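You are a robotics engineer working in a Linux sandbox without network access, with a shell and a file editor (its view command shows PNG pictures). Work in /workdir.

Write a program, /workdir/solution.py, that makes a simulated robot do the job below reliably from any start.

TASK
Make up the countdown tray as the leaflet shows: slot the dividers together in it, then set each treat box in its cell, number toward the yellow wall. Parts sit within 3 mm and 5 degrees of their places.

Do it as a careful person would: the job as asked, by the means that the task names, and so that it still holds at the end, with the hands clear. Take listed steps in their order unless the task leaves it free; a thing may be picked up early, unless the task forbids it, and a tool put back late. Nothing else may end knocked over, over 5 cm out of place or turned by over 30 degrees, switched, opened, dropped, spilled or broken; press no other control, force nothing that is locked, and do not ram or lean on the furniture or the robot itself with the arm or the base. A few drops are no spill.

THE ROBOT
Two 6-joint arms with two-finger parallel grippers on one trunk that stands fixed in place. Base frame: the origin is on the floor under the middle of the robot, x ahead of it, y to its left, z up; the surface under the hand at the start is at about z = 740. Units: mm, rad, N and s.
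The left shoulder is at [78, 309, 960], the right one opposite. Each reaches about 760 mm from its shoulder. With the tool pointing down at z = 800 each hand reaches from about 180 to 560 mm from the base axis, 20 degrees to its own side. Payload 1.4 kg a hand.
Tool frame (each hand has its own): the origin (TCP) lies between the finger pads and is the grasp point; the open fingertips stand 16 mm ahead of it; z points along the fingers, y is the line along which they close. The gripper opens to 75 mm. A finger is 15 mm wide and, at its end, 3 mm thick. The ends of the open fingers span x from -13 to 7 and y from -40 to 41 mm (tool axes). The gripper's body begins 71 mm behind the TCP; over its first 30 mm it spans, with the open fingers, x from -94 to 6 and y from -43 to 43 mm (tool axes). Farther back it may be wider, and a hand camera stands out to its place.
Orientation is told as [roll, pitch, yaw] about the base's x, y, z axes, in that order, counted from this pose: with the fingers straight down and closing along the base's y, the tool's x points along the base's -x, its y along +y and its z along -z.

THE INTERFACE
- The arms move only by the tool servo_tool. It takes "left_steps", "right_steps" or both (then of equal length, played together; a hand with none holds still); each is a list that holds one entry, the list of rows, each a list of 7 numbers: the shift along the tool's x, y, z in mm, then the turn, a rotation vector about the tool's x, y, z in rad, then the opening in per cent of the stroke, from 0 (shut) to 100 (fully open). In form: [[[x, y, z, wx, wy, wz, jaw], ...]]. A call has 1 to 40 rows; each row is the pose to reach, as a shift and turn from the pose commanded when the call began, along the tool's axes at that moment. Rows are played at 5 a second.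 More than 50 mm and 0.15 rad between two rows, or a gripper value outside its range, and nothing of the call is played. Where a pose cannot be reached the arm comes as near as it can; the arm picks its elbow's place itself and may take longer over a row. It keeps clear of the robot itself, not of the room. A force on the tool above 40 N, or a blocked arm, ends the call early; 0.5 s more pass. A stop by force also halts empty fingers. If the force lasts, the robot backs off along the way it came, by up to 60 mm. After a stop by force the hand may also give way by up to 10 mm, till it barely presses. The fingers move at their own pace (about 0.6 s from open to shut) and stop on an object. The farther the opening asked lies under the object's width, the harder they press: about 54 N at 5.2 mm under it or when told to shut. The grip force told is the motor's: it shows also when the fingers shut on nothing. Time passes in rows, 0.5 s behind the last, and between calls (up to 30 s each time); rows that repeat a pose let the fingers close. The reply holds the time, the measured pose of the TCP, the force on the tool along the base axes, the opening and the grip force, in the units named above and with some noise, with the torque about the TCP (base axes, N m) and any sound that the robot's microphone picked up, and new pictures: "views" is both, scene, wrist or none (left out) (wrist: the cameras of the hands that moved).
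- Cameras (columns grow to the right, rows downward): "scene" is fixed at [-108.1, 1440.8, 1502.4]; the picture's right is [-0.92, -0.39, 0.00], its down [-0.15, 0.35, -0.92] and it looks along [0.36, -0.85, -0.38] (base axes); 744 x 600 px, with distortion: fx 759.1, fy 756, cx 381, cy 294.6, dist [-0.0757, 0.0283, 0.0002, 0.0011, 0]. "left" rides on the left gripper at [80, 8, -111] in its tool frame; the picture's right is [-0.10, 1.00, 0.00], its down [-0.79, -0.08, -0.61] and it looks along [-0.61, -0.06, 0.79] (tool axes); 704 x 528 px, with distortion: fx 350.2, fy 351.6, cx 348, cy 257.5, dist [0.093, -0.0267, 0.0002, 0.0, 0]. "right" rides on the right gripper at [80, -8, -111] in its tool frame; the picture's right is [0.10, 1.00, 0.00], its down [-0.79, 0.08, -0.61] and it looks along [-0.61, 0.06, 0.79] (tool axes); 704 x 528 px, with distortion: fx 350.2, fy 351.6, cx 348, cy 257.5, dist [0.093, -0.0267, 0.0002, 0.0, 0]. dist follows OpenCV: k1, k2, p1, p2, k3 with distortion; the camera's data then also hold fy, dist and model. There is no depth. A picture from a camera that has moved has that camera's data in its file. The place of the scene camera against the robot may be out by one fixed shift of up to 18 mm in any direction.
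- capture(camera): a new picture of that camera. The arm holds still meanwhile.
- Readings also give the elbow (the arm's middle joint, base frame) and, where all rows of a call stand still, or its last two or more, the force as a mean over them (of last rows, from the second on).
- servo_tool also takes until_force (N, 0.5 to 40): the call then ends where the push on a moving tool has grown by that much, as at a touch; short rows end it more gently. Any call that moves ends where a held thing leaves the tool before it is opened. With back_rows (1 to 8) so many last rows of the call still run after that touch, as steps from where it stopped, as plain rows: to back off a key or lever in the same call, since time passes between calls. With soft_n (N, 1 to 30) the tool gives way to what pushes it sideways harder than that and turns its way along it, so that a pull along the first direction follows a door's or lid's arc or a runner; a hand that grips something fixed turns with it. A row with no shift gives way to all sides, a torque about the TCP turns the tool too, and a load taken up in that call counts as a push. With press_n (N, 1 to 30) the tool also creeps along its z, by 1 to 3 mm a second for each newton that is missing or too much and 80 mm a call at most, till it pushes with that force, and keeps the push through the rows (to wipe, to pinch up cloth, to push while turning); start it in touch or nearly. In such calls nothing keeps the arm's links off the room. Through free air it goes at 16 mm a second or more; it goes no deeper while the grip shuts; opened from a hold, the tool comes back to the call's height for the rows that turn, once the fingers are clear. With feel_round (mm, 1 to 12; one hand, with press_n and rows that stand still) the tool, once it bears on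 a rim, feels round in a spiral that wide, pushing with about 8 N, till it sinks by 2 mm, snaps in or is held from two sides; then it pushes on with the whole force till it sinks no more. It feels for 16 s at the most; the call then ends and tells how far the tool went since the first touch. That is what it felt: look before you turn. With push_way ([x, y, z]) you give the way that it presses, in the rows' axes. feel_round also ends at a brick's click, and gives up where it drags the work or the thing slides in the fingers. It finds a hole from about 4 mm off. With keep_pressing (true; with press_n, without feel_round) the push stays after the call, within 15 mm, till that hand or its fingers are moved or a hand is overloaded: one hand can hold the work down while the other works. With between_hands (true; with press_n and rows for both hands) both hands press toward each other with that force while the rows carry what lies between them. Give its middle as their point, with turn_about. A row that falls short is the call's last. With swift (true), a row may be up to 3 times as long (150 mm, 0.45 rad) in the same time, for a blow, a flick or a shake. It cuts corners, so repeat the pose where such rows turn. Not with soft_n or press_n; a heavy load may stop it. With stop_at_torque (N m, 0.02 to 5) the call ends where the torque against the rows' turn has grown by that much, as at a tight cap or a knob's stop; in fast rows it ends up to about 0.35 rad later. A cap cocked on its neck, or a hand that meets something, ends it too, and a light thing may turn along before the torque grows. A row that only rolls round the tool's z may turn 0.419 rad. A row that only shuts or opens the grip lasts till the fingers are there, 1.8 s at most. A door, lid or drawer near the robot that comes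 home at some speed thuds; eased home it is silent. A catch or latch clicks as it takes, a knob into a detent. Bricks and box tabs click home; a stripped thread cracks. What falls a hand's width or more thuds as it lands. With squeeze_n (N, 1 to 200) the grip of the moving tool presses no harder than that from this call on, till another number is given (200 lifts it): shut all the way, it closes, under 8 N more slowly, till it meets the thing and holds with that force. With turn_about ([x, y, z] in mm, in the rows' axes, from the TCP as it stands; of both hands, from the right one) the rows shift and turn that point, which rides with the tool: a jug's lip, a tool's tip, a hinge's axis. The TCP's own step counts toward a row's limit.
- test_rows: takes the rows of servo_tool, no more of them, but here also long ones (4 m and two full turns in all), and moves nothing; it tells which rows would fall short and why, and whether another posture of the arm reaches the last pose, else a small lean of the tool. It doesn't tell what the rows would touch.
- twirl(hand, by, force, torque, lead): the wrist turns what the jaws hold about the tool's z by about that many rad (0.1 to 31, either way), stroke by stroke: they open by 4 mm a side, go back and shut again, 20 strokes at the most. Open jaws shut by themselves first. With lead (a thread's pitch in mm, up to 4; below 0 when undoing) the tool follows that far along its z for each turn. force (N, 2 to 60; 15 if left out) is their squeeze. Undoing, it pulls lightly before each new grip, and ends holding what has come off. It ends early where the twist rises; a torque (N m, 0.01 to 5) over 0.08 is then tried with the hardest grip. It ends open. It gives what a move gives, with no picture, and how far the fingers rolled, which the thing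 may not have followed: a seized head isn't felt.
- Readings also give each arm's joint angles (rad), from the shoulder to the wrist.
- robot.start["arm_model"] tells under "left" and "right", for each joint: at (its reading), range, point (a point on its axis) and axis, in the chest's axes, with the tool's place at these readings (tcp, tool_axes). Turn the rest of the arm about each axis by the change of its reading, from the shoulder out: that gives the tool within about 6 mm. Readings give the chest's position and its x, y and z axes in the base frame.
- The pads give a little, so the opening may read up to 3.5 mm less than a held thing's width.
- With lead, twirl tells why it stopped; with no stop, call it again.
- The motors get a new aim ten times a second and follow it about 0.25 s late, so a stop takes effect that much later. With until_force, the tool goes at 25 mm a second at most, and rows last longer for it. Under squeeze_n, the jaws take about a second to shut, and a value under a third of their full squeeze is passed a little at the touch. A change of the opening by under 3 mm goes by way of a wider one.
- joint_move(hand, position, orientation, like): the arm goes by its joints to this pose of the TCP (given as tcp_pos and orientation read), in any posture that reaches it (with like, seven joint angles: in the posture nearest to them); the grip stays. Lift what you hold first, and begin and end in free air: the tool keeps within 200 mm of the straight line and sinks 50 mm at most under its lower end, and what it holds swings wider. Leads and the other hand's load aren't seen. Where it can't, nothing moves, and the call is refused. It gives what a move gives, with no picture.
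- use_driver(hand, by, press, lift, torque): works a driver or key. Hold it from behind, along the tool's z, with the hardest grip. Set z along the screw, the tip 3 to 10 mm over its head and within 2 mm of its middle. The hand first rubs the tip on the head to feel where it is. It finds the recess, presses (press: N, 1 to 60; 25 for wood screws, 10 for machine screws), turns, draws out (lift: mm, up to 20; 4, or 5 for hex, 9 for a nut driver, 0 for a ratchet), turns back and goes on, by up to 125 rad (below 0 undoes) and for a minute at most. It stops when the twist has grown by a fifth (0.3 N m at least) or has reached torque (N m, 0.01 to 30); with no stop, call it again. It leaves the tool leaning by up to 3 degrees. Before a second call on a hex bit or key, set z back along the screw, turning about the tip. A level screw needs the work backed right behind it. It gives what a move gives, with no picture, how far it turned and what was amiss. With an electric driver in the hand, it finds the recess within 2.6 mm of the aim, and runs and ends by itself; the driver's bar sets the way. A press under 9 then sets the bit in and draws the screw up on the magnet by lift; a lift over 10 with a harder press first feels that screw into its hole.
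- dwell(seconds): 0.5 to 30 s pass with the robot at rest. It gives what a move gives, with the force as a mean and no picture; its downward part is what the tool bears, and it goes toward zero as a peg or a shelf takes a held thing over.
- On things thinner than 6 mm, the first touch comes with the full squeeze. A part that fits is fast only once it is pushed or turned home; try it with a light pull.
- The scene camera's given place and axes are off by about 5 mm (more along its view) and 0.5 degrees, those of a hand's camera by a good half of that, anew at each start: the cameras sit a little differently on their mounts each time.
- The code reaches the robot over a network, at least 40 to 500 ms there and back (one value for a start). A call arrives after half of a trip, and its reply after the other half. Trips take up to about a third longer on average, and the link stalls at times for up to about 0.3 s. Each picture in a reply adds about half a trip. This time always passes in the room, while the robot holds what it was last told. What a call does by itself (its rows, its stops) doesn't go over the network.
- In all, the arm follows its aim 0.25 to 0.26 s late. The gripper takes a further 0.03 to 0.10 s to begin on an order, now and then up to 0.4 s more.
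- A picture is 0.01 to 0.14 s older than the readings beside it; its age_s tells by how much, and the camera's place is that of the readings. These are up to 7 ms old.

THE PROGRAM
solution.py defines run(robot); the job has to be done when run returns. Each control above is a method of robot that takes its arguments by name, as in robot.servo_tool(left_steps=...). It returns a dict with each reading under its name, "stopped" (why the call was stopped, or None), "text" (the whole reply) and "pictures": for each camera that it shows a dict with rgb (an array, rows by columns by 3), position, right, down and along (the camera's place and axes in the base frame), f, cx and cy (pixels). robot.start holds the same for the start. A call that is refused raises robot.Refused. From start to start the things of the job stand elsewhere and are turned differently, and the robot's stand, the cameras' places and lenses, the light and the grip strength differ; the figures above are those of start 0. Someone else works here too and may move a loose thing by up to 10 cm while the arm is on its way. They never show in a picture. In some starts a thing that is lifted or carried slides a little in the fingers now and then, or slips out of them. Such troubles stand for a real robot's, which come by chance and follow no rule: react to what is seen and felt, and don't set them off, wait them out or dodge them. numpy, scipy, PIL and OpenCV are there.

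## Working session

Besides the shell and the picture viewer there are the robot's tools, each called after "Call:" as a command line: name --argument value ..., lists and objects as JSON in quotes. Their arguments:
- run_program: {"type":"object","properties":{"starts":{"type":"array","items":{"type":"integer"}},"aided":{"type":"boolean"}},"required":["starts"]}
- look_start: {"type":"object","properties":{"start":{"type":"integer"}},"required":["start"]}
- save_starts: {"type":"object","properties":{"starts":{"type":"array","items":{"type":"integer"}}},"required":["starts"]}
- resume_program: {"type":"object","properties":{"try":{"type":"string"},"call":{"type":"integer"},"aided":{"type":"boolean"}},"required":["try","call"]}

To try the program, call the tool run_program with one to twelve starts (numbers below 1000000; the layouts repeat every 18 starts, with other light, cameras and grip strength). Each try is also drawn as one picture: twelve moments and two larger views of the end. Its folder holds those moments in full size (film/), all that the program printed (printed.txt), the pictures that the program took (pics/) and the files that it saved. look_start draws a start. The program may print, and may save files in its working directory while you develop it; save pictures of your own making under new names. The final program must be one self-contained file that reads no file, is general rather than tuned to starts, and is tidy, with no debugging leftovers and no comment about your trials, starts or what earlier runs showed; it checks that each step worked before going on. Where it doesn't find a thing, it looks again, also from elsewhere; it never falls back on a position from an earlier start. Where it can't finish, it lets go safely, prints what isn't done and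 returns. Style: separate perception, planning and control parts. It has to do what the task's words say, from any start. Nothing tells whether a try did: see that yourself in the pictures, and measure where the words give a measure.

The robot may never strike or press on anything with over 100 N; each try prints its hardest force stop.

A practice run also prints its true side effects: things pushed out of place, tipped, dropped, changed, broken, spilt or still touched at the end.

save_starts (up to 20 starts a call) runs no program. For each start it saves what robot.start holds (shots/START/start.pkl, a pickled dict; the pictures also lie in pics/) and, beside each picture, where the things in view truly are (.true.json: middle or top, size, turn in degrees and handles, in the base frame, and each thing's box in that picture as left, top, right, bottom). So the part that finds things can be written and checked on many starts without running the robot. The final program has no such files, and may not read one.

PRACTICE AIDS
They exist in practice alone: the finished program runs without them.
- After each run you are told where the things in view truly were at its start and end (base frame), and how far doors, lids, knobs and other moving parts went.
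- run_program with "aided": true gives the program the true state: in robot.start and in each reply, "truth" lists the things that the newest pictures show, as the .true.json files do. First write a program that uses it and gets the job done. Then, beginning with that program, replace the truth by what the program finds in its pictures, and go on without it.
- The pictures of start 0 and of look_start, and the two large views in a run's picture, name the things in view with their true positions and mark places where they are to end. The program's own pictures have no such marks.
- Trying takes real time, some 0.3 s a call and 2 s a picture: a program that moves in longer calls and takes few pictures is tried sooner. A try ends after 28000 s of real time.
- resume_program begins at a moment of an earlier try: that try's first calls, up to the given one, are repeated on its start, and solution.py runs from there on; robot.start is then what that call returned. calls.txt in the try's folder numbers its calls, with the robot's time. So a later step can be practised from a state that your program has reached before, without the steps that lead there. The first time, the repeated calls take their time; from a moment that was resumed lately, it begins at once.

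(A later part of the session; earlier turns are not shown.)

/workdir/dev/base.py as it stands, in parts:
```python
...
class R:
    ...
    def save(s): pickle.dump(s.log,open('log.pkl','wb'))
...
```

Call:
run_program --starts '[138,139,140,141,142,143]'

```text
start 138: the program ran to its end; ended at 568 s after 249 calls; force stops 0; side effects: none; picture: runs/026_start138/film.png
truly, at the start (base frame, mm): black divider middle [480.0, 170.0, 760.0], turned 0.0 degrees; purple divider middle [480.0, 212.0, 760.0], turned 0.0 degrees; black divider middle [480.0, 254.0, 760.0], turned 0.0 degrees; purple divider middle [480.0, 296.0, 760.0], turned 0.0 degrees; orange treat box middle [564.0, -394.0, 775.0], turned 5.0 degrees; white treat box middle [610.0, 419.0, 772.0], turned -134.0 degrees; green treat box middle [633.0, -14.0, 775.0], turned -101.0 degrees; purple treat box middle [232.0, -221.0, 769.0], turned -65.0 degrees; yellow treat box middle [344.0, 252.0, 772.0], turned -174.0 degrees; red treat box middle [441.0, -231.0, 775.0], turned 123.0 degrees; teal treat box middle [476.0, -87.0, 775.0], turned -110.0 degrees; pink treat box middle [375.0, 359.0, 775.0], turned -8.0 degrees; black treat box middle [532.0, -207.0, 775.0], turned -85.0 degrees; countdown tray middle [480.0, 45.0, 762.0], turned -90.0 degrees; countdown project board middle [515.0, -5.0, 747.0], turned -90.0 degrees
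truly, at the end (base frame, mm): black divider middle [506.0, 46.0, 764.0], turned -90.0 degrees; purple divider middle [480.0, 19.0, 764.0], turned 0.0 degrees; black divider middle [454.0, 46.0, 764.0], turned -90.0 degrees; purple divider middle [480.0, 72.0, 764.0], turned 0.0 degrees; orange treat box middle [534.0, 100.0, 779.0], turned -90.0 degrees; white treat box middle [534.0, 45.0, 779.0], turned -90.0 degrees; green treat box middle [533.0, -7.0, 779.0], turned -90.0 degrees; purple treat box middle [479.0, 98.0, 779.0], turned -90.0 degrees; yellow treat box middle [480.0, 46.0, 779.0], turned -90.0 degrees; red treat box middle [479.0, -7.0, 779.0], turned -90.0 degrees; teal treat box middle [427.0, 99.0, 779.0], turned -90.0 degrees; pink treat box middle [428.0, 46.0, 779.0], turned -90.0 degrees; black treat box middle [426.0, -8.0, 779.0], turned -90.0 degrees
The tray is made up.

start 139: the program ran to its end; ended at 659 s after 281 calls; force stops 0; side effects: none; picture: runs/026_start139/film.png
truly, at the start (base frame, mm): black divider middle [530.0, 170.0, 760.0], turned 0.0 degrees; purple divider middle [530.0, 212.0, 760.0], turned 0.0 degrees; black divider middle [530.0, 254.0, 760.0], turned 0.0 degrees; purple divider middle [530.0, 296.0, 760.0], turned 0.0 degrees; orange treat box middle [560.0, -94.0, 775.0], turned 26.0 degrees; white treat box middle [668.0, 62.0, 775.0], turned -104.0 degrees; green treat box middle [471.0, -372.0, 775.0], turned 127.0 degrees; purple treat box middle [391.0, -383.0, 772.0], turned -25.0 degrees; yellow treat box middle [688.0, 282.0, 775.0], turned 156.0 degrees; red treat box middle [434.0, -236.0, 775.0], turned -85.0 degrees; teal treat box middle [522.0, -209.0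, 775.0], turned 105.0 degrees; pink treat box middle [432.0, 354.0, 775.0], turned -113.0 degrees; black treat box middle [694.0, -172.0, 775.0], turned 137.0 degrees; countdown project board middle [565.0, -5.0, 747.0], turned -90.0 degrees; countdown tray middle [530.0, 45.0, 762.0], turned -90.0 degrees
truly, at the end (base frame, mm): black divider middle [556.0, 46.0, 764.0], turned -90.0 degrees; purple divider middle [530.0, 19.0, 764.0], turned 0.0 degrees; black divider middle [503.0, 45.0, 764.0], turned -90.0 degrees; purple divider middle [529.0, 72.0, 764.0], turned 0.0 degrees; orange treat box middle [582.0, 99.0, 779.0], turned -90.0 degrees; white treat box middle [581.0, 46.0, 779.0], turned -90.0 degrees; green treat box middle [582.0, -8.0, 779.0], turned -90.0 degrees; purple treat box middle [530.0, 99.0, 779.0], turned -90.0 degrees; yellow treat box middle [530.0, 44.0, 779.0], turned -90.0 degrees; red treat box middle [529.0, -8.0, 779.0], turned -90.0 degrees; teal treat box middle [477.0, 99.0, 779.0], turned -90.0 degrees; pink treat box middle [476.0, 45.0, 779.0], turned -90.0 degrees; black treat box middle [475.0, -8.0, 779.0], turned -90.0 degrees
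The tray is made up.

start 140: the program ran to its end; ended at 589 s after 231 calls; force stops 0; side effects: none; picture: runs/026_start140/film.png
truly, at the start (base frame, mm): black divider middle [480.0, 70.0, 760.0], turned 0.0 degrees; purple divider middle [480.0, 112.0, 760.0], turned 0.0 degrees; black divider middle [480.0, 154.0, 760.0], turned 0.0 degrees; purple divider middle [480.0, 196.0, 760.0], turned 0.0 degrees; orange treat box middle [488.0, -255.0, 775.0], turned -174.0 degrees; white treat box middle [252.0, 259.0, 769.0], turned -34.0 degrees; green treat box middle [298.0, -237.0, 769.0], turned 159.0 degrees; purple treat box middle [607.0, -241.0, 775.0], turned -22.0 degrees; yellow treat box middle [353.0, 173.0, 773.0], turned -90.0 degrees; red treat box middle [570.0, -335.0, 775.0], turned 114.0 degrees; teal treat box middle [299.0, -412.0, 769.0], turned -76.0 degrees; pink treat box middle [615.0, 127.0, 775.0], turned 55.0 degrees; black treat box middle [409.0, -237.0, 775.0], turned -179.0 degrees; countdown project board middle [515.0, -105.0, 747.0], turned -90.0 degrees; countdown tray middle [480.0, -55.0, 762.0], turned -90.0 degrees
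truly, at the end (base frame, mm): black divider middle [508.0, -56.0, 764.0], turned 90.0 degrees; purple divider middle [481.0, -83.0, 764.0], turned 0.0 degrees; black divider middle [455.0, -56.0, 764.0], turned -90.0 degrees; purple divider middle [481.0, -30.0, 764.0], turned 0.0 degrees; orange treat box middle [534.0, -5.0, 779.0], turned -90.0 degrees; white treat box middle [534.0, -58.0, 779.0], turned -90.0 degrees; green treat box middle [535.0, -110.0, 779.0], turned -90.0 degrees; purple treat box middle [481.0, -4.0, 779.0], turned -91.0 degrees; yellow treat box middle [482.0, -58.0, 779.0], turned -90.0 degrees; red treat box middle [482.0, -110.0, 779.0], turned -90.0 degrees; teal treat box middle [427.0, -4.0, 779.0], turned -90.0 degrees; pink treat box middle [428.0, -59.0, 779.0], turned -90.0 degrees; black treat box middle [426.0, -111.0, 779.0], turned -90.0 degrees
The tray is made up.

start 141: the program ran to its end; ended at 554 s after 245 calls; force stops 0; side effects: none; picture: runs/026_start141/film.png
truly, at the start (base frame, mm): black divider middle [480.0, 220.0, 760.0], turned 0.0 degrees; purple divider middle [480.0, 262.0, 760.0], turned 0.0 degrees; black divider middle [480.0, 304.0, 760.0], turned 0.0 degrees; purple divider middle [480.0, 346.0, 760.0], turned 0.0 degrees; orange treat box middle [639.0, -297.0, 775.0], turned -173.0 degrees; white treat box middle [336.0, 155.0, 772.0], turned -14.0 degrees; green treat box middle [463.0, -195.0, 775.0], turned -47.0 degrees; purple treat box middle [373.0, -376.0, 772.0], turned -90.0 degrees; yellow treat box middle [507.0, 518.0, 769.0], turned 61.0 degrees; red treat box middle [585.0, -427.0, 769.0], turned 102.0 degrees; teal treat box middle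 [547.0, -127.0, 775.0], turned 66.0 degrees; pink treat box middle [641.0, 139.0, 775.0], turned 0.0 degrees; black treat box middle [437.0, -334.0, 775.0], turned -102.0 degrees; countdown project board middle [515.0, 45.0, 747.0], turned -90.0 degrees; countdown tray middle [480.0, 95.0, 762.0], turned -90.0 degrees
truly, at the end (base frame, mm): black divider middle [507.0, 97.0, 764.0], turned -90.0 degrees; purple divider middle [481.0, 70.0, 764.0], turned 0.0 degrees; black divider middle [454.0, 96.0, 764.0], turned -90.0 degrees; purple divider middle [480.0, 123.0, 764.0], turned 0.0 degrees; orange treat box middle [533.0, 150.0, 779.0], turned -89.0 degrees; white treat box middle [534.0, 97.0, 779.0], turned -90.0 degrees; green treat box middle [534.0, 43.0, 779.0], turned -89.0 degrees; purple treat box middle [480.0, 150.0, 779.0], turned -89.0 degrees; yellow treat box middle [481.0, 96.0, 779.0], turned -89.0 degrees; red treat box middle [480.0, 43.0, 779.0], turned -90.0 degrees; teal treat box middle [426.0, 149.0, 779.0], turned -89.0 degrees; pink treat box middle [429.0, 95.0, 779.0], turned -89.0 degrees; black treat box middle [428.0, 43.0, 779.0], turned -89.0 degrees
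The tray is made up.

start 142: the program ran to its end; ended at 667 s after 265 calls; force stops 0; side effects: none; picture: runs/026_start142/film.png
truly, at the start (base frame, mm): black divider middle [530.0, 220.0, 760.0], turned 0.0 degrees; purple divider middle [530.0, 262.0, 760.0], turned 0.0 degrees; black divider middle [530.0, 304.0, 760.0], turned 0.0 degrees; purple divider middle [530.0, 346.0, 760.0], turned 0.0 degrees; orange treat box middle [487.0, -127.0, 775.0], turned 36.0 degrees; white treat box middle [656.0, 332.0, 775.0], turned -166.0 degrees; green treat box middle [502.0, -34.0, 775.0], turned 179.0 degrees; purple treat box middle [613.0, -264.0, 775.0], turned 12.0 degrees; yellow treat box middle [422.0, 428.0, 775.0], turned -23.0 degrees; red treat box middle [702.0, -28.0, 775.0], turned 76.0 degrees; teal treat box middle [609.0, -111.0, 775.0], turned -43.0 degrees; pink treat box middle [581.0, 513.0, 769.0], turned -49.0 degrees; black treat box middle [451.0, -271.0, 775.0], turned -134.0 degrees; countdown tray middle [530.0, 95.0, 762.0], turned -90.0 degrees; countdown project board middle [565.0, 45.0, 747.0], turned -90.0 degrees
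truly, at the end (base frame, mm): black divider middle [556.0, 95.0, 764.0], turned -90.0 degrees; purple divider middle [530.0, 68.0, 764.0], turned 0.0 degrees; black divider middle [503.0, 95.0, 764.0], turned -90.0 degrees; purple divider middle [529.0, 121.0, 764.0], turned 1.0 degrees; orange treat box middle [581.0, 149.0, 779.0], turned -90.0 degrees; white treat box middle [583.0, 96.0, 779.0], turned -89.0 degrees; green treat box middle [583.0, 42.0, 779.0], turned -90.0 degrees; purple treat box middle [530.0, 148.0, 779.0], turned -90.0 degrees; yellow treat box middle [530.0, 94.0, 779.0], turned -90.0 degrees; red treat box middle [529.0, 42.0, 779.0], turned -90.0 degrees; teal treat box middle [477.0, 147.0, 779.0], turned -89.0 degrees; pink treat box middle [477.0, 94.0, 779.0], turned -90.0 degrees; black treat box middle [476.0, 41.0, 779.0], turned -89.0 degrees
The tray is made up.

start 143: the program ran to its end; ended at 555 s after 237 calls; force stops 0; side effects: none; picture: runs/026_start143/film.png
truly, at the start (base frame, mm): black divider middle [480.0, 170.0, 760.0], turned 0.0 degrees; purple divider middle [480.0, 212.0, 760.0], turned 0.0 degrees; black divider middle [480.0, 254.0, 760.0], turned 0.0 degrees; purple divider middle [480.0, 296.0, 760.0], turned 0.0 degrees; orange treat box middle [614.0, -24.0, 775.0], turned -123.0 degrees; white treat box middle [370.0, 469.0, 769.0], turned -130.0 degrees; green treat box middle [639.0, -333.0, 775.0], turned 76.0 degrees; purple treat box middle [380.0, -220.0, 775.0], turned 161.0 degrees; yellow treat box middle [651.0, 369.0, 775.0], turned -151.0 degrees; red treat box middle [520.0, -451.0, 769.0], turned 59.0 degrees; teal treat box middle [397.0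, -319.0, 775.0], turned -78.0 degrees; pink treat box middle [560.0, 487.0, 769.0], turned -132.0 degrees; black treat box middle [687.0, -464.0, 769.0], turned 123.0 degrees; countdown project board middle [515.0, -5.0, 747.0], turned -90.0 degrees; countdown tray middle [480.0, 45.0, 762.0], turned -90.0 degrees
truly, at the end (base frame, mm): black divider middle [506.0, 46.0, 764.0], turned -90.0 degrees; purple divider middle [480.0, 19.0, 764.0], turned 0.0 degrees; black divider middle [453.0, 45.0, 764.0], turned -90.0 degrees; purple divider middle [479.0, 72.0, 764.0], turned 0.0 degrees; orange treat box middle [532.0, 98.0, 779.0], turned -90.0 degrees; white treat box middle [533.0, 46.0, 779.0], turned -90.0 degrees; green treat box middle [533.0, -6.0, 779.0], turned -90.0 degrees; purple treat box middle [479.0, 98.0, 779.0], turned -89.0 degrees; yellow treat box middle [481.0, 46.0, 779.0], turned -90.0 degrees; red treat box middle [479.0, -7.0, 779.0], turned -90.0 degrees; teal treat box middle [426.0, 99.0, 779.0], turned -90.0 degrees; pink treat box middle [427.0, 46.0, 779.0], turned -90.0 degrees; black treat box middle [426.0, -7.0, 779.0], turned -90.0 degrees
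The tray is made up.
```

View /workdir/runs/026_start140/film.png

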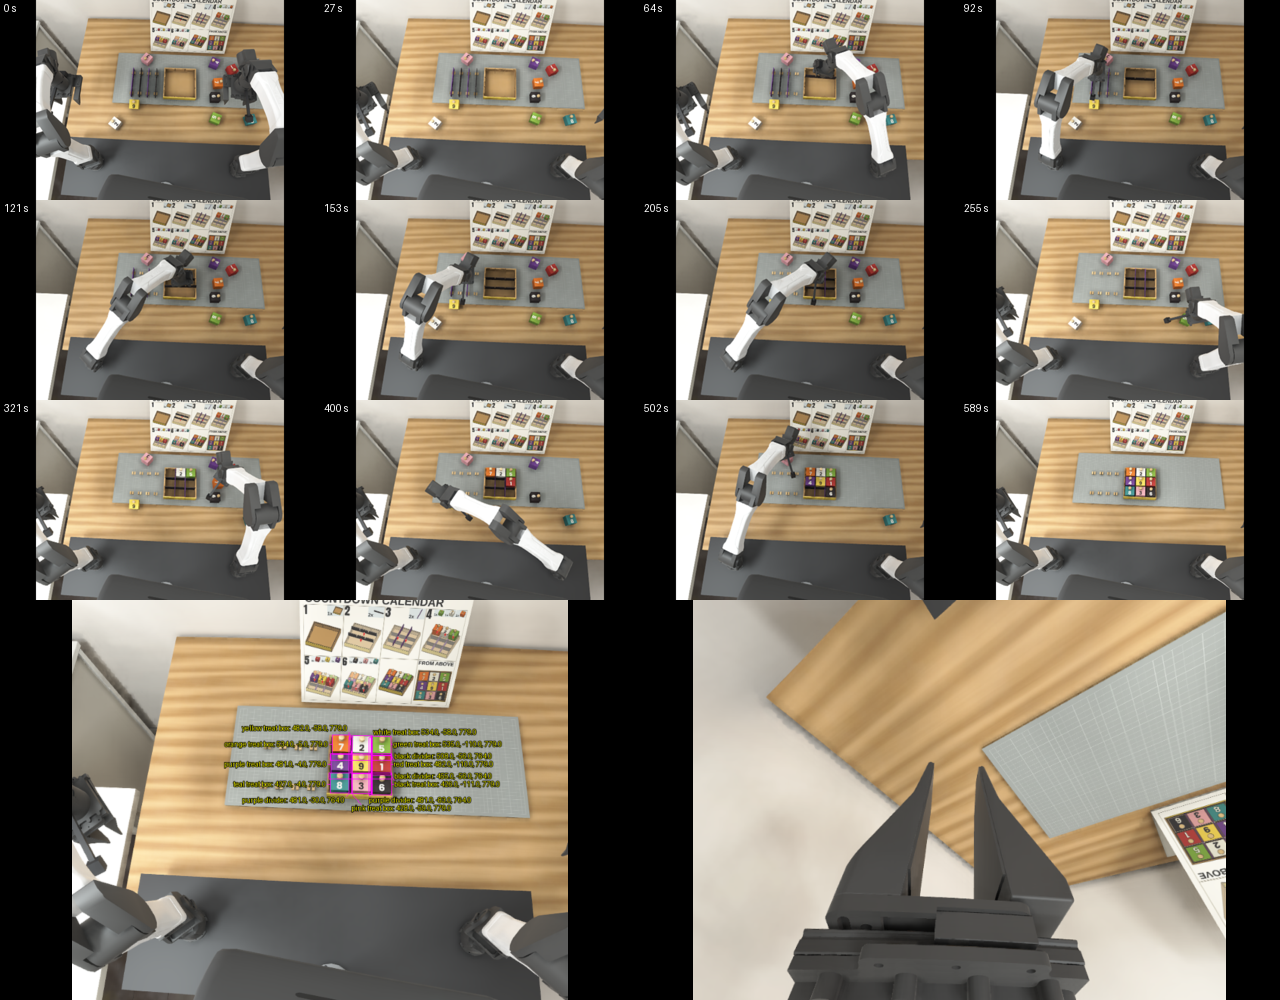

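```bash
cd /workdir && for d in runs/026_*; do echo == $d; cat $d/printed.txt | head; grep -c . $d/calls.txt; grep -i -E "thud|left the tool|slip|stopped" $d/calls.txt | head -5; done; ls runs/026_start140 runs/026_start140/film; head -5 runs/026_start140/calls.txt
```

```text
== runs/026_start138
The tray is made up.
249
== runs/026_start139
The tray is made up.
281
== runs/026_start140
The tray is made up.
231
== runs/026_start141
The tray is made up.
245
== runs/026_start142
The tray is made up.
265
== runs/026_start143
The tray is made up.
237
runs/026_start140:
calls.txt
film
film.png
pics
printed.txt
solution.py

runs/026_start140/film:
00_0s.png
01_27s.png
02_64s.png
03_92s.png
04_121s.png
05_153s.png
06_205s.png
07_255s.png
08_321s.png
09_400s.png
10_502s.png
11_589s.png
1 0.9 s joint_move
2 2.6 s servo_tool
3 3.0 s capture
4 7.2 s servo_tool
5 7.6 s capture
```

Call:
run_program --starts '[144,145,146,147,148,149]'

```text
start 144: the program ran to its end; ended at 701 s after 250 calls; force stops 0; side effects: none; picture: runs/027_start144/film.png
truly, at the start (base frame, mm): black divider middle [530.0, 170.0, 760.0], turned 0.0 degrees; purple divider middle [530.0, 212.0, 760.0], turned 0.0 degrees; black divider middle [530.0, 254.0, 760.0], turned 0.0 degrees; purple divider middle [530.0, 296.0, 760.0], turned 0.0 degrees; orange treat box middle [456.0, -464.0, 769.0], turned 135.0 degrees; white treat box middle [310.0, 282.0, 769.0], turned 172.0 degrees; green treat box middle [690.0, -373.0, 775.0], turned 120.0 degrees; purple treat box middle [286.0, -257.0, 769.0], turned 57.0 degrees; yellow treat box middle [673.0, 207.0, 775.0], turned 38.0 degrees; red treat box middle [490.0, -177.0, 775.0], turned 28.0 degrees; teal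 treat box middle [641.0, -465.0, 769.0], turned 117.0 degrees; pink treat box middle [403.0, 379.0, 773.0], turned -62.0 degrees; black treat box middle [293.0, -357.0, 769.0], turned 148.0 degrees; countdown tray middle [530.0, 45.0, 762.0], turned -90.0 degrees; countdown project board middle [565.0, -5.0, 747.0], turned -90.0 degrees
truly, at the end (base frame, mm): black divider middle [559.0, 45.0, 764.0], turned -90.0 degrees; purple divider middle [532.0, 19.0, 764.0], turned 0.0 degrees; black divider middle [506.0, 46.0, 764.0], turned -90.0 degrees; purple divider middle [532.0, 72.0, 764.0], turned 0.0 degrees; orange treat box middle [586.0, 98.0, 779.0], turned -90.0 degrees; white treat box middle [586.0, 45.0, 779.0], turned -90.0 degrees; green treat box middle [586.0, -9.0, 779.0], turned -90.0 degrees; purple treat box middle [532.0, 99.0, 779.0], turned -90.0 degrees; yellow treat box middle [534.0, 46.0, 779.0], turned -90.0 degrees; red treat box middle [532.0, -8.0, 779.0], turned -90.0 degrees; teal treat box middle [480.0, 99.0, 779.0], turned -90.0 degrees; pink treat box middle [480.0, 46.0, 779.0], turned -90.0 degrees; black treat box middle [480.0, -8.0, 779.0], turned -90.0 degrees
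The tray is made up.

start 145: the program ran to its end; ended at 615 s after 277 calls; force stops 0; side effects: none; picture: runs/027_start145/film.png
truly, at the start (base frame, mm): black divider middle [480.0, -30.0, 760.0], turned 0.0 degrees; purple divider middle [480.0, 12.0, 760.0], turned 0.0 degrees; black divider middle [480.0, 54.0, 760.0], turned 0.0 degrees; purple divider middle [480.0, 96.0, 760.0], turned 0.0 degrees; orange treat box middle [299.0, -249.0, 769.0], turned 120.0 degrees; white treat box middle [406.0, 285.0, 769.0], turned 62.0 degrees; green treat box middle [630.0, -237.0, 775.0], turned 11.0 degrees; purple treat box middle [509.0, -681.0, 769.0], turned -111.0 degrees; yellow treat box middle [646.0, 156.0, 775.0], turned -3.0 degrees; red treat box middle [529.0, -321.0, 775.0], turned -104.0 degrees; teal treat box middle [467.0, -479.0, 775.0], turned 35.0 degrees; pink treat box middle [351.0, 174.0, 773.0], turned 94.0 degrees; black treat box middle [627.0, -367.0, 775.0], turned -35.0 degrees
truly, at the end (base frame, mm): black divider middle [506.0, -156.0, 764.0], turned 90.0 degrees; purple divider middle [479.0, -182.0, 764.0], turned 0.0 degrees; black divider middle [453.0, -156.0, 764.0], turned 90.0 degrees; purple divider middle [480.0, -129.0, 764.0], turned 0.0 degrees; orange treat box middle [532.0, -102.0, 779.0], turned -90.0 degrees; white treat box middle [532.0, -156.0, 779.0], turned -90.0 degrees; green treat box middle [531.0, -209.0, 779.0], turned -90.0 degrees; purple treat box middle [479.0, -103.0, 779.0], turned -90.0 degrees; yellow treat box middle [481.0, -157.0, 779.0], turned -90.0 degrees; red treat box middle [479.0, -207.0, 779.0], turned -90.0 degrees; teal treat box middle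 [426.0, -101.0, 779.0], turned -90.0 degrees; pink treat box middle [427.0, -156.0, 779.0], turned -90.0 degrees; black treat box middle [425.0, -208.0, 779.0], turned -90.0 degrees
The white treat box: the fingers did not close on it.
The red treat box: the right arm stopped short: stopped in row 8 (right hand): the held thing left the tool; the commanded pose is now the measured one.
The black treat box: the right arm stopped short: stopped in row 9 (right hand): the held thing left the tool; the commanded pose is now the measured one.
The tray is made up.

start 146: the program ran to its end; ended at 599 s after 255 calls; force stops 0; side effects: none; picture: runs/027_start146/film.png
truly, at the start (base frame, mm): black divider middle [530.0, 120.0, 760.0], turned 0.0 degrees; purple divider middle [530.0, 162.0, 760.0], turned 0.0 degrees; black divider middle [530.0, 204.0, 760.0], turned 0.0 degrees; purple divider middle [530.0, 246.0, 760.0], turned 0.0 degrees; orange treat box middle [578.0, -521.0, 769.0], turned -162.0 degrees; white treat box middle [500.0, 422.0, 769.0], turned 77.0 degrees; green treat box middle [462.0, -233.0, 775.0], turned 153.0 degrees; purple treat box middle [688.0, -425.0, 775.0], turned 76.0 degrees; yellow treat box middle [404.0, 365.0, 772.0], turned 40.0 degrees; red treat box middle [661.0, -244.0, 775.0], turned -32.0 degrees; teal treat box middle [542.0, -148.0, 775.0], turned -57.0 degrees; pink treat box middle [676.0, 370.0, 772.0], turned 84.0 degrees; black treat box middle [461.0, -335.0, 775.0], turned -30.0 degrees
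truly, at the end (base frame, mm): purple divider middle [533.0, -33.0, 764.0], turned 0.0 degrees; black divider middle [507.0, -6.0, 764.0], turned -90.0 degrees; orange treat box middle [586.0, 47.0, 779.0], turned -90.0 degrees; white treat box middle [587.0, -8.0, 779.0], turned -90.0 degrees; green treat box middle [587.0, -60.0, 779.0], turned -91.0 degrees; purple treat box middle [535.0, 46.0, 779.0], turned -90.0 degrees; yellow treat box middle [534.0, -8.0, 779.0], turned -90.0 degrees; red treat box middle [533.0, -59.0, 779.0], turned -90.0 degrees; teal treat box middle [480.0, 46.0, 779.0], turned -90.0 degrees; pink treat box middle [481.0, -6.0, 779.0], turned -90.0 degrees; black treat box middle [479.0, -59.0, 779.0], turned -90.0 degrees
The green treat box: the fingers did not close on it.
The tray is made up.

start 147: the program ran to its end; ended at 575 s after 236 calls; force stops 0; side effects: none; picture: runs/027_start147/film.png
truly, at the start (base frame, mm): black divider middle [480.0, 70.0, 760.0], turned 0.0 degrees; purple divider middle [480.0, 112.0, 760.0], turned 0.0 degrees; black divider middle [480.0, 154.0, 760.0], turned 0.0 degrees; purple divider middle [480.0, 196.0, 760.0], turned 0.0 degrees; orange treat box middle [473.0, -559.0, 769.0], turned -165.0 degrees; white treat box middle [500.0, 288.0, 775.0], turned -54.0 degrees; green treat box middle [603.0, -315.0, 775.0], turned -45.0 degrees; purple treat box middle [371.0, -252.0, 775.0], turned -115.0 degrees; yellow treat box middle [281.0, 211.0, 769.0], turned 165.0 degrees; red treat box middle [333.0, -460.0, 772.0], turned -47.0 degrees; teal treat box middle [636.0, -555.0, 769.0], turned -85.0 degrees; pink treat box middle [631.0, 166.0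, 775.0], turned -7.0 degrees; black treat box middle [644.0, -187.0, 775.0], turned -76.0 degrees; countdown tray middle [480.0, -55.0, 762.0], turned -90.0 degrees; countdown project board middle [515.0, -105.0, 747.0], turned -90.0 degrees
truly, at the end (base frame, mm): black divider middle [508.0, -56.0, 764.0], turned 90.0 degrees; purple divider middle [481.0, -82.0, 764.0], turned 0.0 degrees; black divider middle [454.0, -55.0, 764.0], turned -90.0 degrees; purple divider middle [481.0, -29.0, 764.0], turned 0.0 degrees; orange treat box middle [535.0, -3.0, 779.0], turned -91.0 degrees; white treat box middle [534.0, -55.0, 779.0], turned -90.0 degrees; green treat box middle [533.0, -108.0, 779.0], turned -90.0 degrees; purple treat box middle [480.0, -3.0, 779.0], turned -90.0 degrees; yellow treat box middle [481.0, -56.0, 779.0], turned -90.0 degrees; red treat box middle [482.0, -109.0, 779.0], turned -90.0 degrees; teal treat box middle [428.0, -3.0, 779.0], turned -91.0 degrees; pink treat box middle [428.0, -56.0, 779.0], turned -90.0 degrees; black treat box middle [427.0, -108.0, 779.0], turned -90.0 degrees
The green treat box: the fingers did not close on it.
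The tray is made up.

start 148: the program ran to its end; ended at 594 s after 257 calls; force stops 0; side effects: none; picture: runs/027_start148/film.png
truly, at the start (base frame, mm): black divider middle [480.0, 70.0, 760.0], turned 0.0 degrees; purple divider middle [480.0, 112.0, 760.0], turned 0.0 degrees; black divider middle [480.0, 154.0, 760.0], turned 0.0 degrees; purple divider middle [480.0, 196.0, 760.0], turned 0.0 degrees; orange treat box middle [405.0, -586.0, 769.0], turned 38.0 degrees; white treat box middle [435.0, 388.0, 769.0], turned 163.0 degrees; green treat box middle [640.0, -188.0, 775.0], turned -12.0 degrees; purple treat box middle [551.0, -471.0, 775.0], turned -69.0 degrees; yellow treat box middle [250.0, 193.0, 769.0], turned -157.0 degrees; red treat box middle [501.0, -195.0, 775.0], turned -62.0 degrees; teal treat box middle [549.0, -353.0, 775.0], turned -43.0 degrees; pink treat box middle [661.0, 284.0, 775.0], turned -170.0 degrees; black treat box middle [299.0, -234.0, 769.0], turned 70.0 degrees
truly, at the end (base frame, mm): black divider middle [507.0, -55.0, 764.0], turned 90.0 degrees; purple divider middle [481.0, -82.0, 764.0], turned 0.0 degrees; black divider middle [454.0, -55.0, 764.0], turned -90.0 degrees; purple divider middle [481.0, -28.0, 764.0], turned 0.0 degrees; orange treat box middle [533.0, -2.0, 779.0], turned -90.0 degrees; white treat box middle [533.0, -55.0, 779.0], turned -90.0 degrees; green treat box middle [533.0, -108.0, 779.0], turned -90.0 degrees; purple treat box middle [480.0, -2.0, 779.0], turned -90.0 degrees; yellow treat box middle [479.0, -53.0, 779.0], turned -90.0 degrees; red treat box middle [481.0, -108.0, 779.0], turned -90.0 degrees; teal treat box middle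 [427.0, -2.0, 779.0], turned -90.0 degrees; pink treat box middle [428.0, -54.0, 779.0], turned -90.0 degrees; black treat box middle [427.0, -109.0, 779.0], turned -90.0 degrees
The tray is made up.

start 149: the program ran to its end; ended at 627 s after 283 calls; force stops 0; side effects: none; picture: runs/027_start149/film.png
truly, at the start (base frame, mm): black divider middle [530.0, 270.0, 760.0], turned 0.0 degrees; purple divider middle [530.0, 312.0, 760.0], turned 0.0 degrees; black divider middle [530.0, 354.0, 760.0], turned 0.0 degrees; purple divider middle [530.0, 396.0, 760.0], turned 0.0 degrees; orange treat box middle [540.0, -62.0, 775.0], turned -10.0 degrees; white treat box middle [532.0, 553.0, 769.0], turned -116.0 degrees; green treat box middle [441.0, -357.0, 769.0], turned -136.0 degrees; purple treat box middle [563.0, -171.0, 775.0], turned 7.0 degrees; yellow treat box middle [447.0, 508.0, 773.0], turned -137.0 degrees; red treat box middle [477.0, 15.0, 775.0], turned -6.0 degrees; teal treat box middle [709.0, -214.0, 775.0], turned -56.0 degrees; pink treat box middle [666.0, 206.0, 775.0], turned -80.0 degrees; black treat box middle [638.0, 5.0, 775.0], turned 75.0 degrees; countdown tray middle [530.0, 145.0, 762.0], turned -90.0 degrees; countdown project board middle [565.0, 95.0, 747.0], turned -90.0 degrees
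truly, at the end (base frame, mm): black divider middle [559.0, 147.0, 764.0], turned -90.0 degrees; purple divider middle [532.0, 121.0, 764.0], turned 0.0 degrees; black divider middle [506.0, 147.0, 764.0], turned -90.0 degrees; purple divider middle [532.0, 174.0, 764.0], turned 0.0 degrees; orange treat box middle [587.0, 199.0, 779.0], turned -90.0 degrees; white treat box middle [586.0, 147.0, 779.0], turned -90.0 degrees; green treat box middle [586.0, 95.0, 779.0], turned -90.0 degrees; purple treat box middle [532.0, 201.0, 779.0], turned -90.0 degrees; yellow treat box middle [532.0, 148.0, 779.0], turned -90.0 degrees; red treat box middle [534.0, 94.0, 779.0], turned -90.0 degrees; teal treat box middle [479.0, 200.0, 779.0], turned -90.0 degrees; pink treat box middle [480.0, 147.0, 779.0], turned -90.0 degrees; black treat box middle [479.0, 96.0, 779.0], turned -90.0 degrees
The green treat box: the fingers did not close on it.
The green treat box: it is not where it was seen.
The tray is made up.
```

View /workdir/runs/027_start146/film.png

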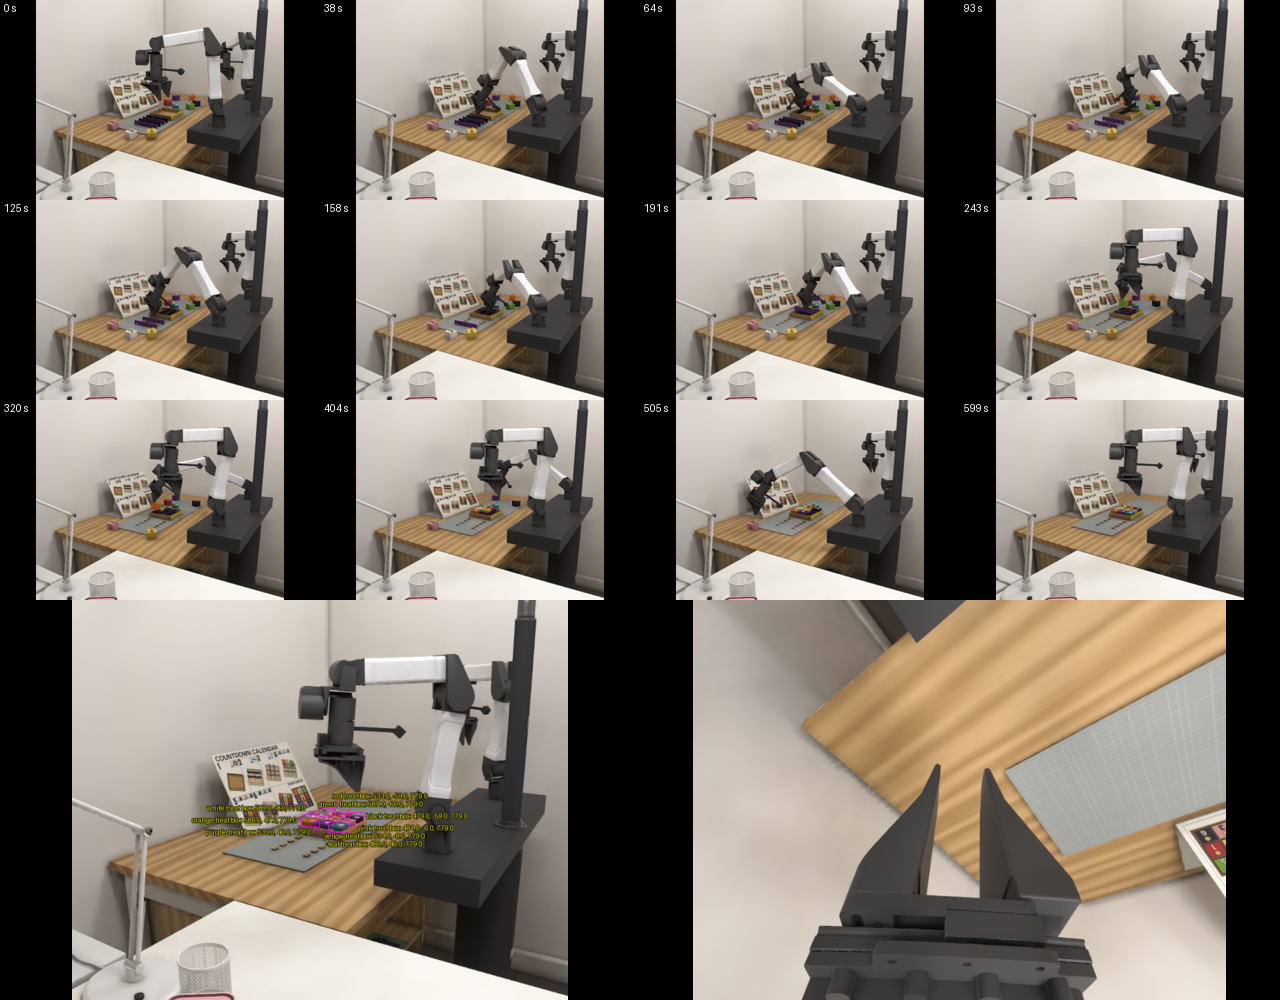

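View /workdir/runs/027_start145/film.png

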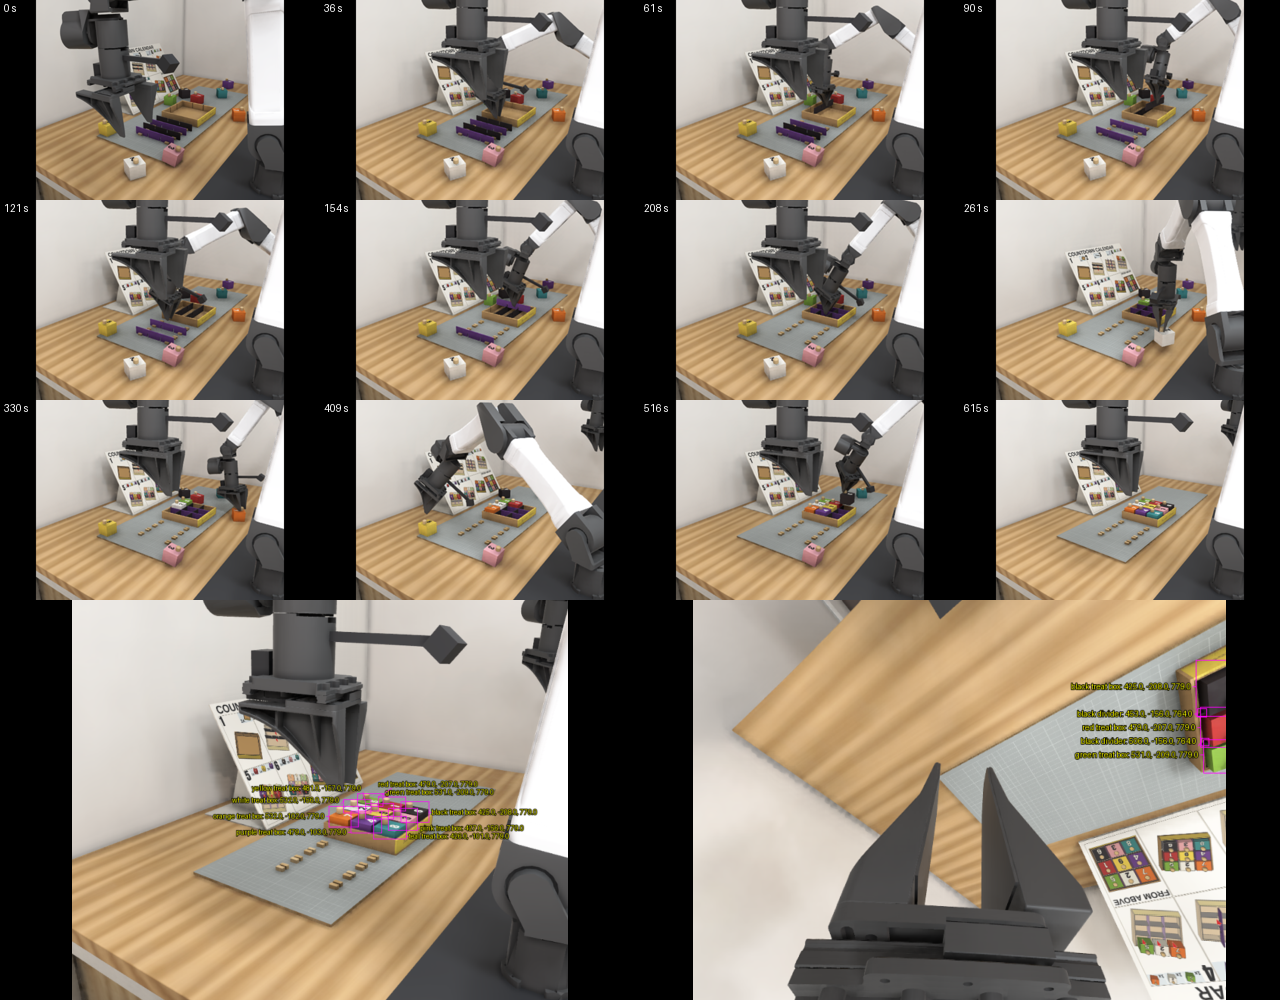

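```bash
cd /workdir && ls runs/027_start146/pics | wc -l; ls runs/027_start146/pics | grep png | tr '\n' ' ' | cut -c1-2500; echo; grep -n -E "^(1[01][0-9]) " runs/027_start146/calls.txt | tr '\n' ';'; echo; ls runs/027_start145/pics | grep png | tr '\n' ' ' | cut -c1-3000
```

```text
134
000_left.png 000_right.png 000_scene.png 003_right.png 006_right.png 008_right.png 010_right.png 014_left.png 017_left.png 019_left.png 021_left.png 024_left.png 027_left.png 032_left.png 037_left.png 045_left.png 048_left.png 052_left.png 056_left.png 061_left.png 064_left.png 071_left.png 074_left.png 077_left.png 081_left.png 088_left.png 095_left.png 098_left.png 101_left.png 105_left.png 111_left.png 113_left.png 120_left.png 124_right.png 132_right.png 134_right.png 139_right.png 145_right.png 149_left.png 156_left.png 163_left.png 167_right.png 173_right.png 179_right.png 181_right.png 186_right.png 193_right.png 196_left.png 202_left.png 208_left.png 212_right.png 218_right.png 225_left.png 231_left.png 237_left.png 240_right.png 245_right.png 251_right.png 255_left.png 261_left.png 268_right.png 273_right.png 280_right.png 282_right.png 287_right.png 294_right.png 296_right.png 

100:100 217.4 s servo_tool;101:101 219.6 s servo_tool;102:102 220.7 s servo_tool;103:103 221.7 s servo_tool;104:104 223.2 s servo_tool;105:105 225.4 s servo_tool;106:106 225.5 s capture;107:107 229.9 s servo_tool;108:108 230.1 s capture;109:109 233.8 s servo_tool;110:110 234.8 s servo_tool;111:111 242.6 s servo_tool;112:112 242.7 s capture;113:113 247.1 s servo_tool;114:114 250.2 s servo_tool;115:115 252.4 s servo_tool;116:116 253.5 s servo_tool;117:117 254.9 s servo_tool;118:118 255.0 s capture;119:119 260.8 s servo_tool;
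000_left.png 000_right.png 000_scene.png 003_right.png 006_right.png 008_right.png 010_right.png 014_left.png 017_left.png 019_left.png 021_left.png 024_right.png 027_right.png 032_right.png 037_right.png 045_right.png 048_right.png 051_right.png 056_right.png 061_right.png 064_right.png 071_right.png 074_right.png 077_right.png 081_right.png 089_right.png 091_right.png 099_right.png 101_right.png 107_right.png 111_right.png 115_right.png 118_right.png 126_right.png 128_right.png 135_right.png 142_right.png 146_left.png 152_left.png 159_right.png 165_right.png 168_right.png 173_right.png 180_right.png 182_right.png 188_right.png 195_right.png 197_right.png 208_right.png 210_right.png 216_right.png 222_right.png 226_left.png 232_left.png 239_left.png 242_right.png 249_right.png 255_right.png 257_right.png 268_right.png 270_right.png 272_right.png 279_right.png 285_right.png 287_right.png 295_right.png 301_right.png 303_right.png 311_right.png 317_right.png 320_right.png 
```

```bash
cd /workdir && ls start0/pics; python - <<'E'
import json
print(json.dumps(json.load(open('shots/0/pics/000_scene.true.json')))[:1500] if __import__('os').path.exists('shots/0/pics/000_scene.true.json') else __import__('os').listdir('shots/0/pics'))
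E
```

```text
000_left.json
000_left.png
000_right.json
000_right.png
000_scene.json
000_scene.png
{"time_s": 0.0, "things": [{"name": "black divider", "centre": [530.0, 170.0, 760.0], "size": [161.0, 3.0, 28.0], "yaw": 0.0, "tilt": 0, "foot_top_z": [746.0, 774.0], "box": [293, 349, 361, 375]}, {"name": "purple divider", "centre": [530.0, 212.0, 760.0], "size": [161.0, 3.0, 28.0], "yaw": 0.0, "tilt": 0, "foot_top_z": [746.0, 774.0], "box": [282, 357, 353, 384]}, {"name": "black divider", "centre": [530.0, 254.0, 760.0], "size": [161.0, 3.0, 28.0], "yaw": 0.0, "tilt": 0, "foot_top_z": [746.0, 774.0], "box": [272, 366, 344, 394]}, {"name": "purple divider", "centre": [530.0, 296.0, 760.0], "size": [161.0, 3.0, 28.0], "yaw": 0.0, "tilt": 0, "foot_top_z": [746.0, 774.0], "box": [262, 375, 335, 403]}, {"name": "orange treat box", "centre": [456.0, -464.0, 769.0], "size": [47.0, 47.0, 58.0], "yaw": 135.0, "tilt": 0, "foot_top_z": [740.0, 797.0], "box": [440, 256, 463, 280]}, {"name": "white treat box", "centre": [310.0, 282.0, 769.0], "size": [47.0, 47.0, 58.0], "yaw": 172.0, "tilt": 0, "foot_top_z": [740.0, 797.0], "box": [389, 387, 423, 426]}, {"name": "purple treat box", "centre": [286.0, -257.0, 769.0], "size": [47.0, 47.0, 58.0], "yaw": 57.0, "tilt": 0, "foot_top_z": [740.0, 797.0], "box": [478, 293, 505, 318]}, {"name": "yellow treat box", "centre": [673.0, 207.0, 775.0], "size": [47.0, 47.0, 58.0], "yaw": 38.0, "tilt": 0, "foot_top_z": [746.0, 803.0], "box": [245, 339, 271, 369]}, {"name": "red treat box", "centre": [490.0, -177.0, 775.0], "size": [47.0, 47.0, 58.0], "yaw
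```

```bash
cd /workdir && python - <<'E'
from PIL import Image, ImageDraw
def sheet(d,names,out,cols=3,s=0.62):
    ims=[Image.open(f'{d}/pics/{n}.png').convert('RGB') for n in names]
    w,h=int(704*s),int(528*s)
    rows=(len(ims)+cols-1)//cols
    S=Image.new('RGB',(w*cols,h*rows))
    for i,(im,n) in enumerate(zip(ims,names)):
        im=im.resize((w,h)); ImageDraw.Draw(im).text((4,4),n,fill=(255,0,0)); S.paste(im,((i%cols)*w,(i//cols)*h))
    S.save(out)
sheet('runs/027_start146',['113_left','120_left','124_right','132_right','294_right','296_right'],'/tmp/a146.png')
sheet('runs/027_start145',['182_right','188_right','195_right','197_right','208_right','210_right','257_right','268_right','270_right','272_right','279_right','320_right'],'/tmp/a145.png')
E
```

```text
(no output)
```

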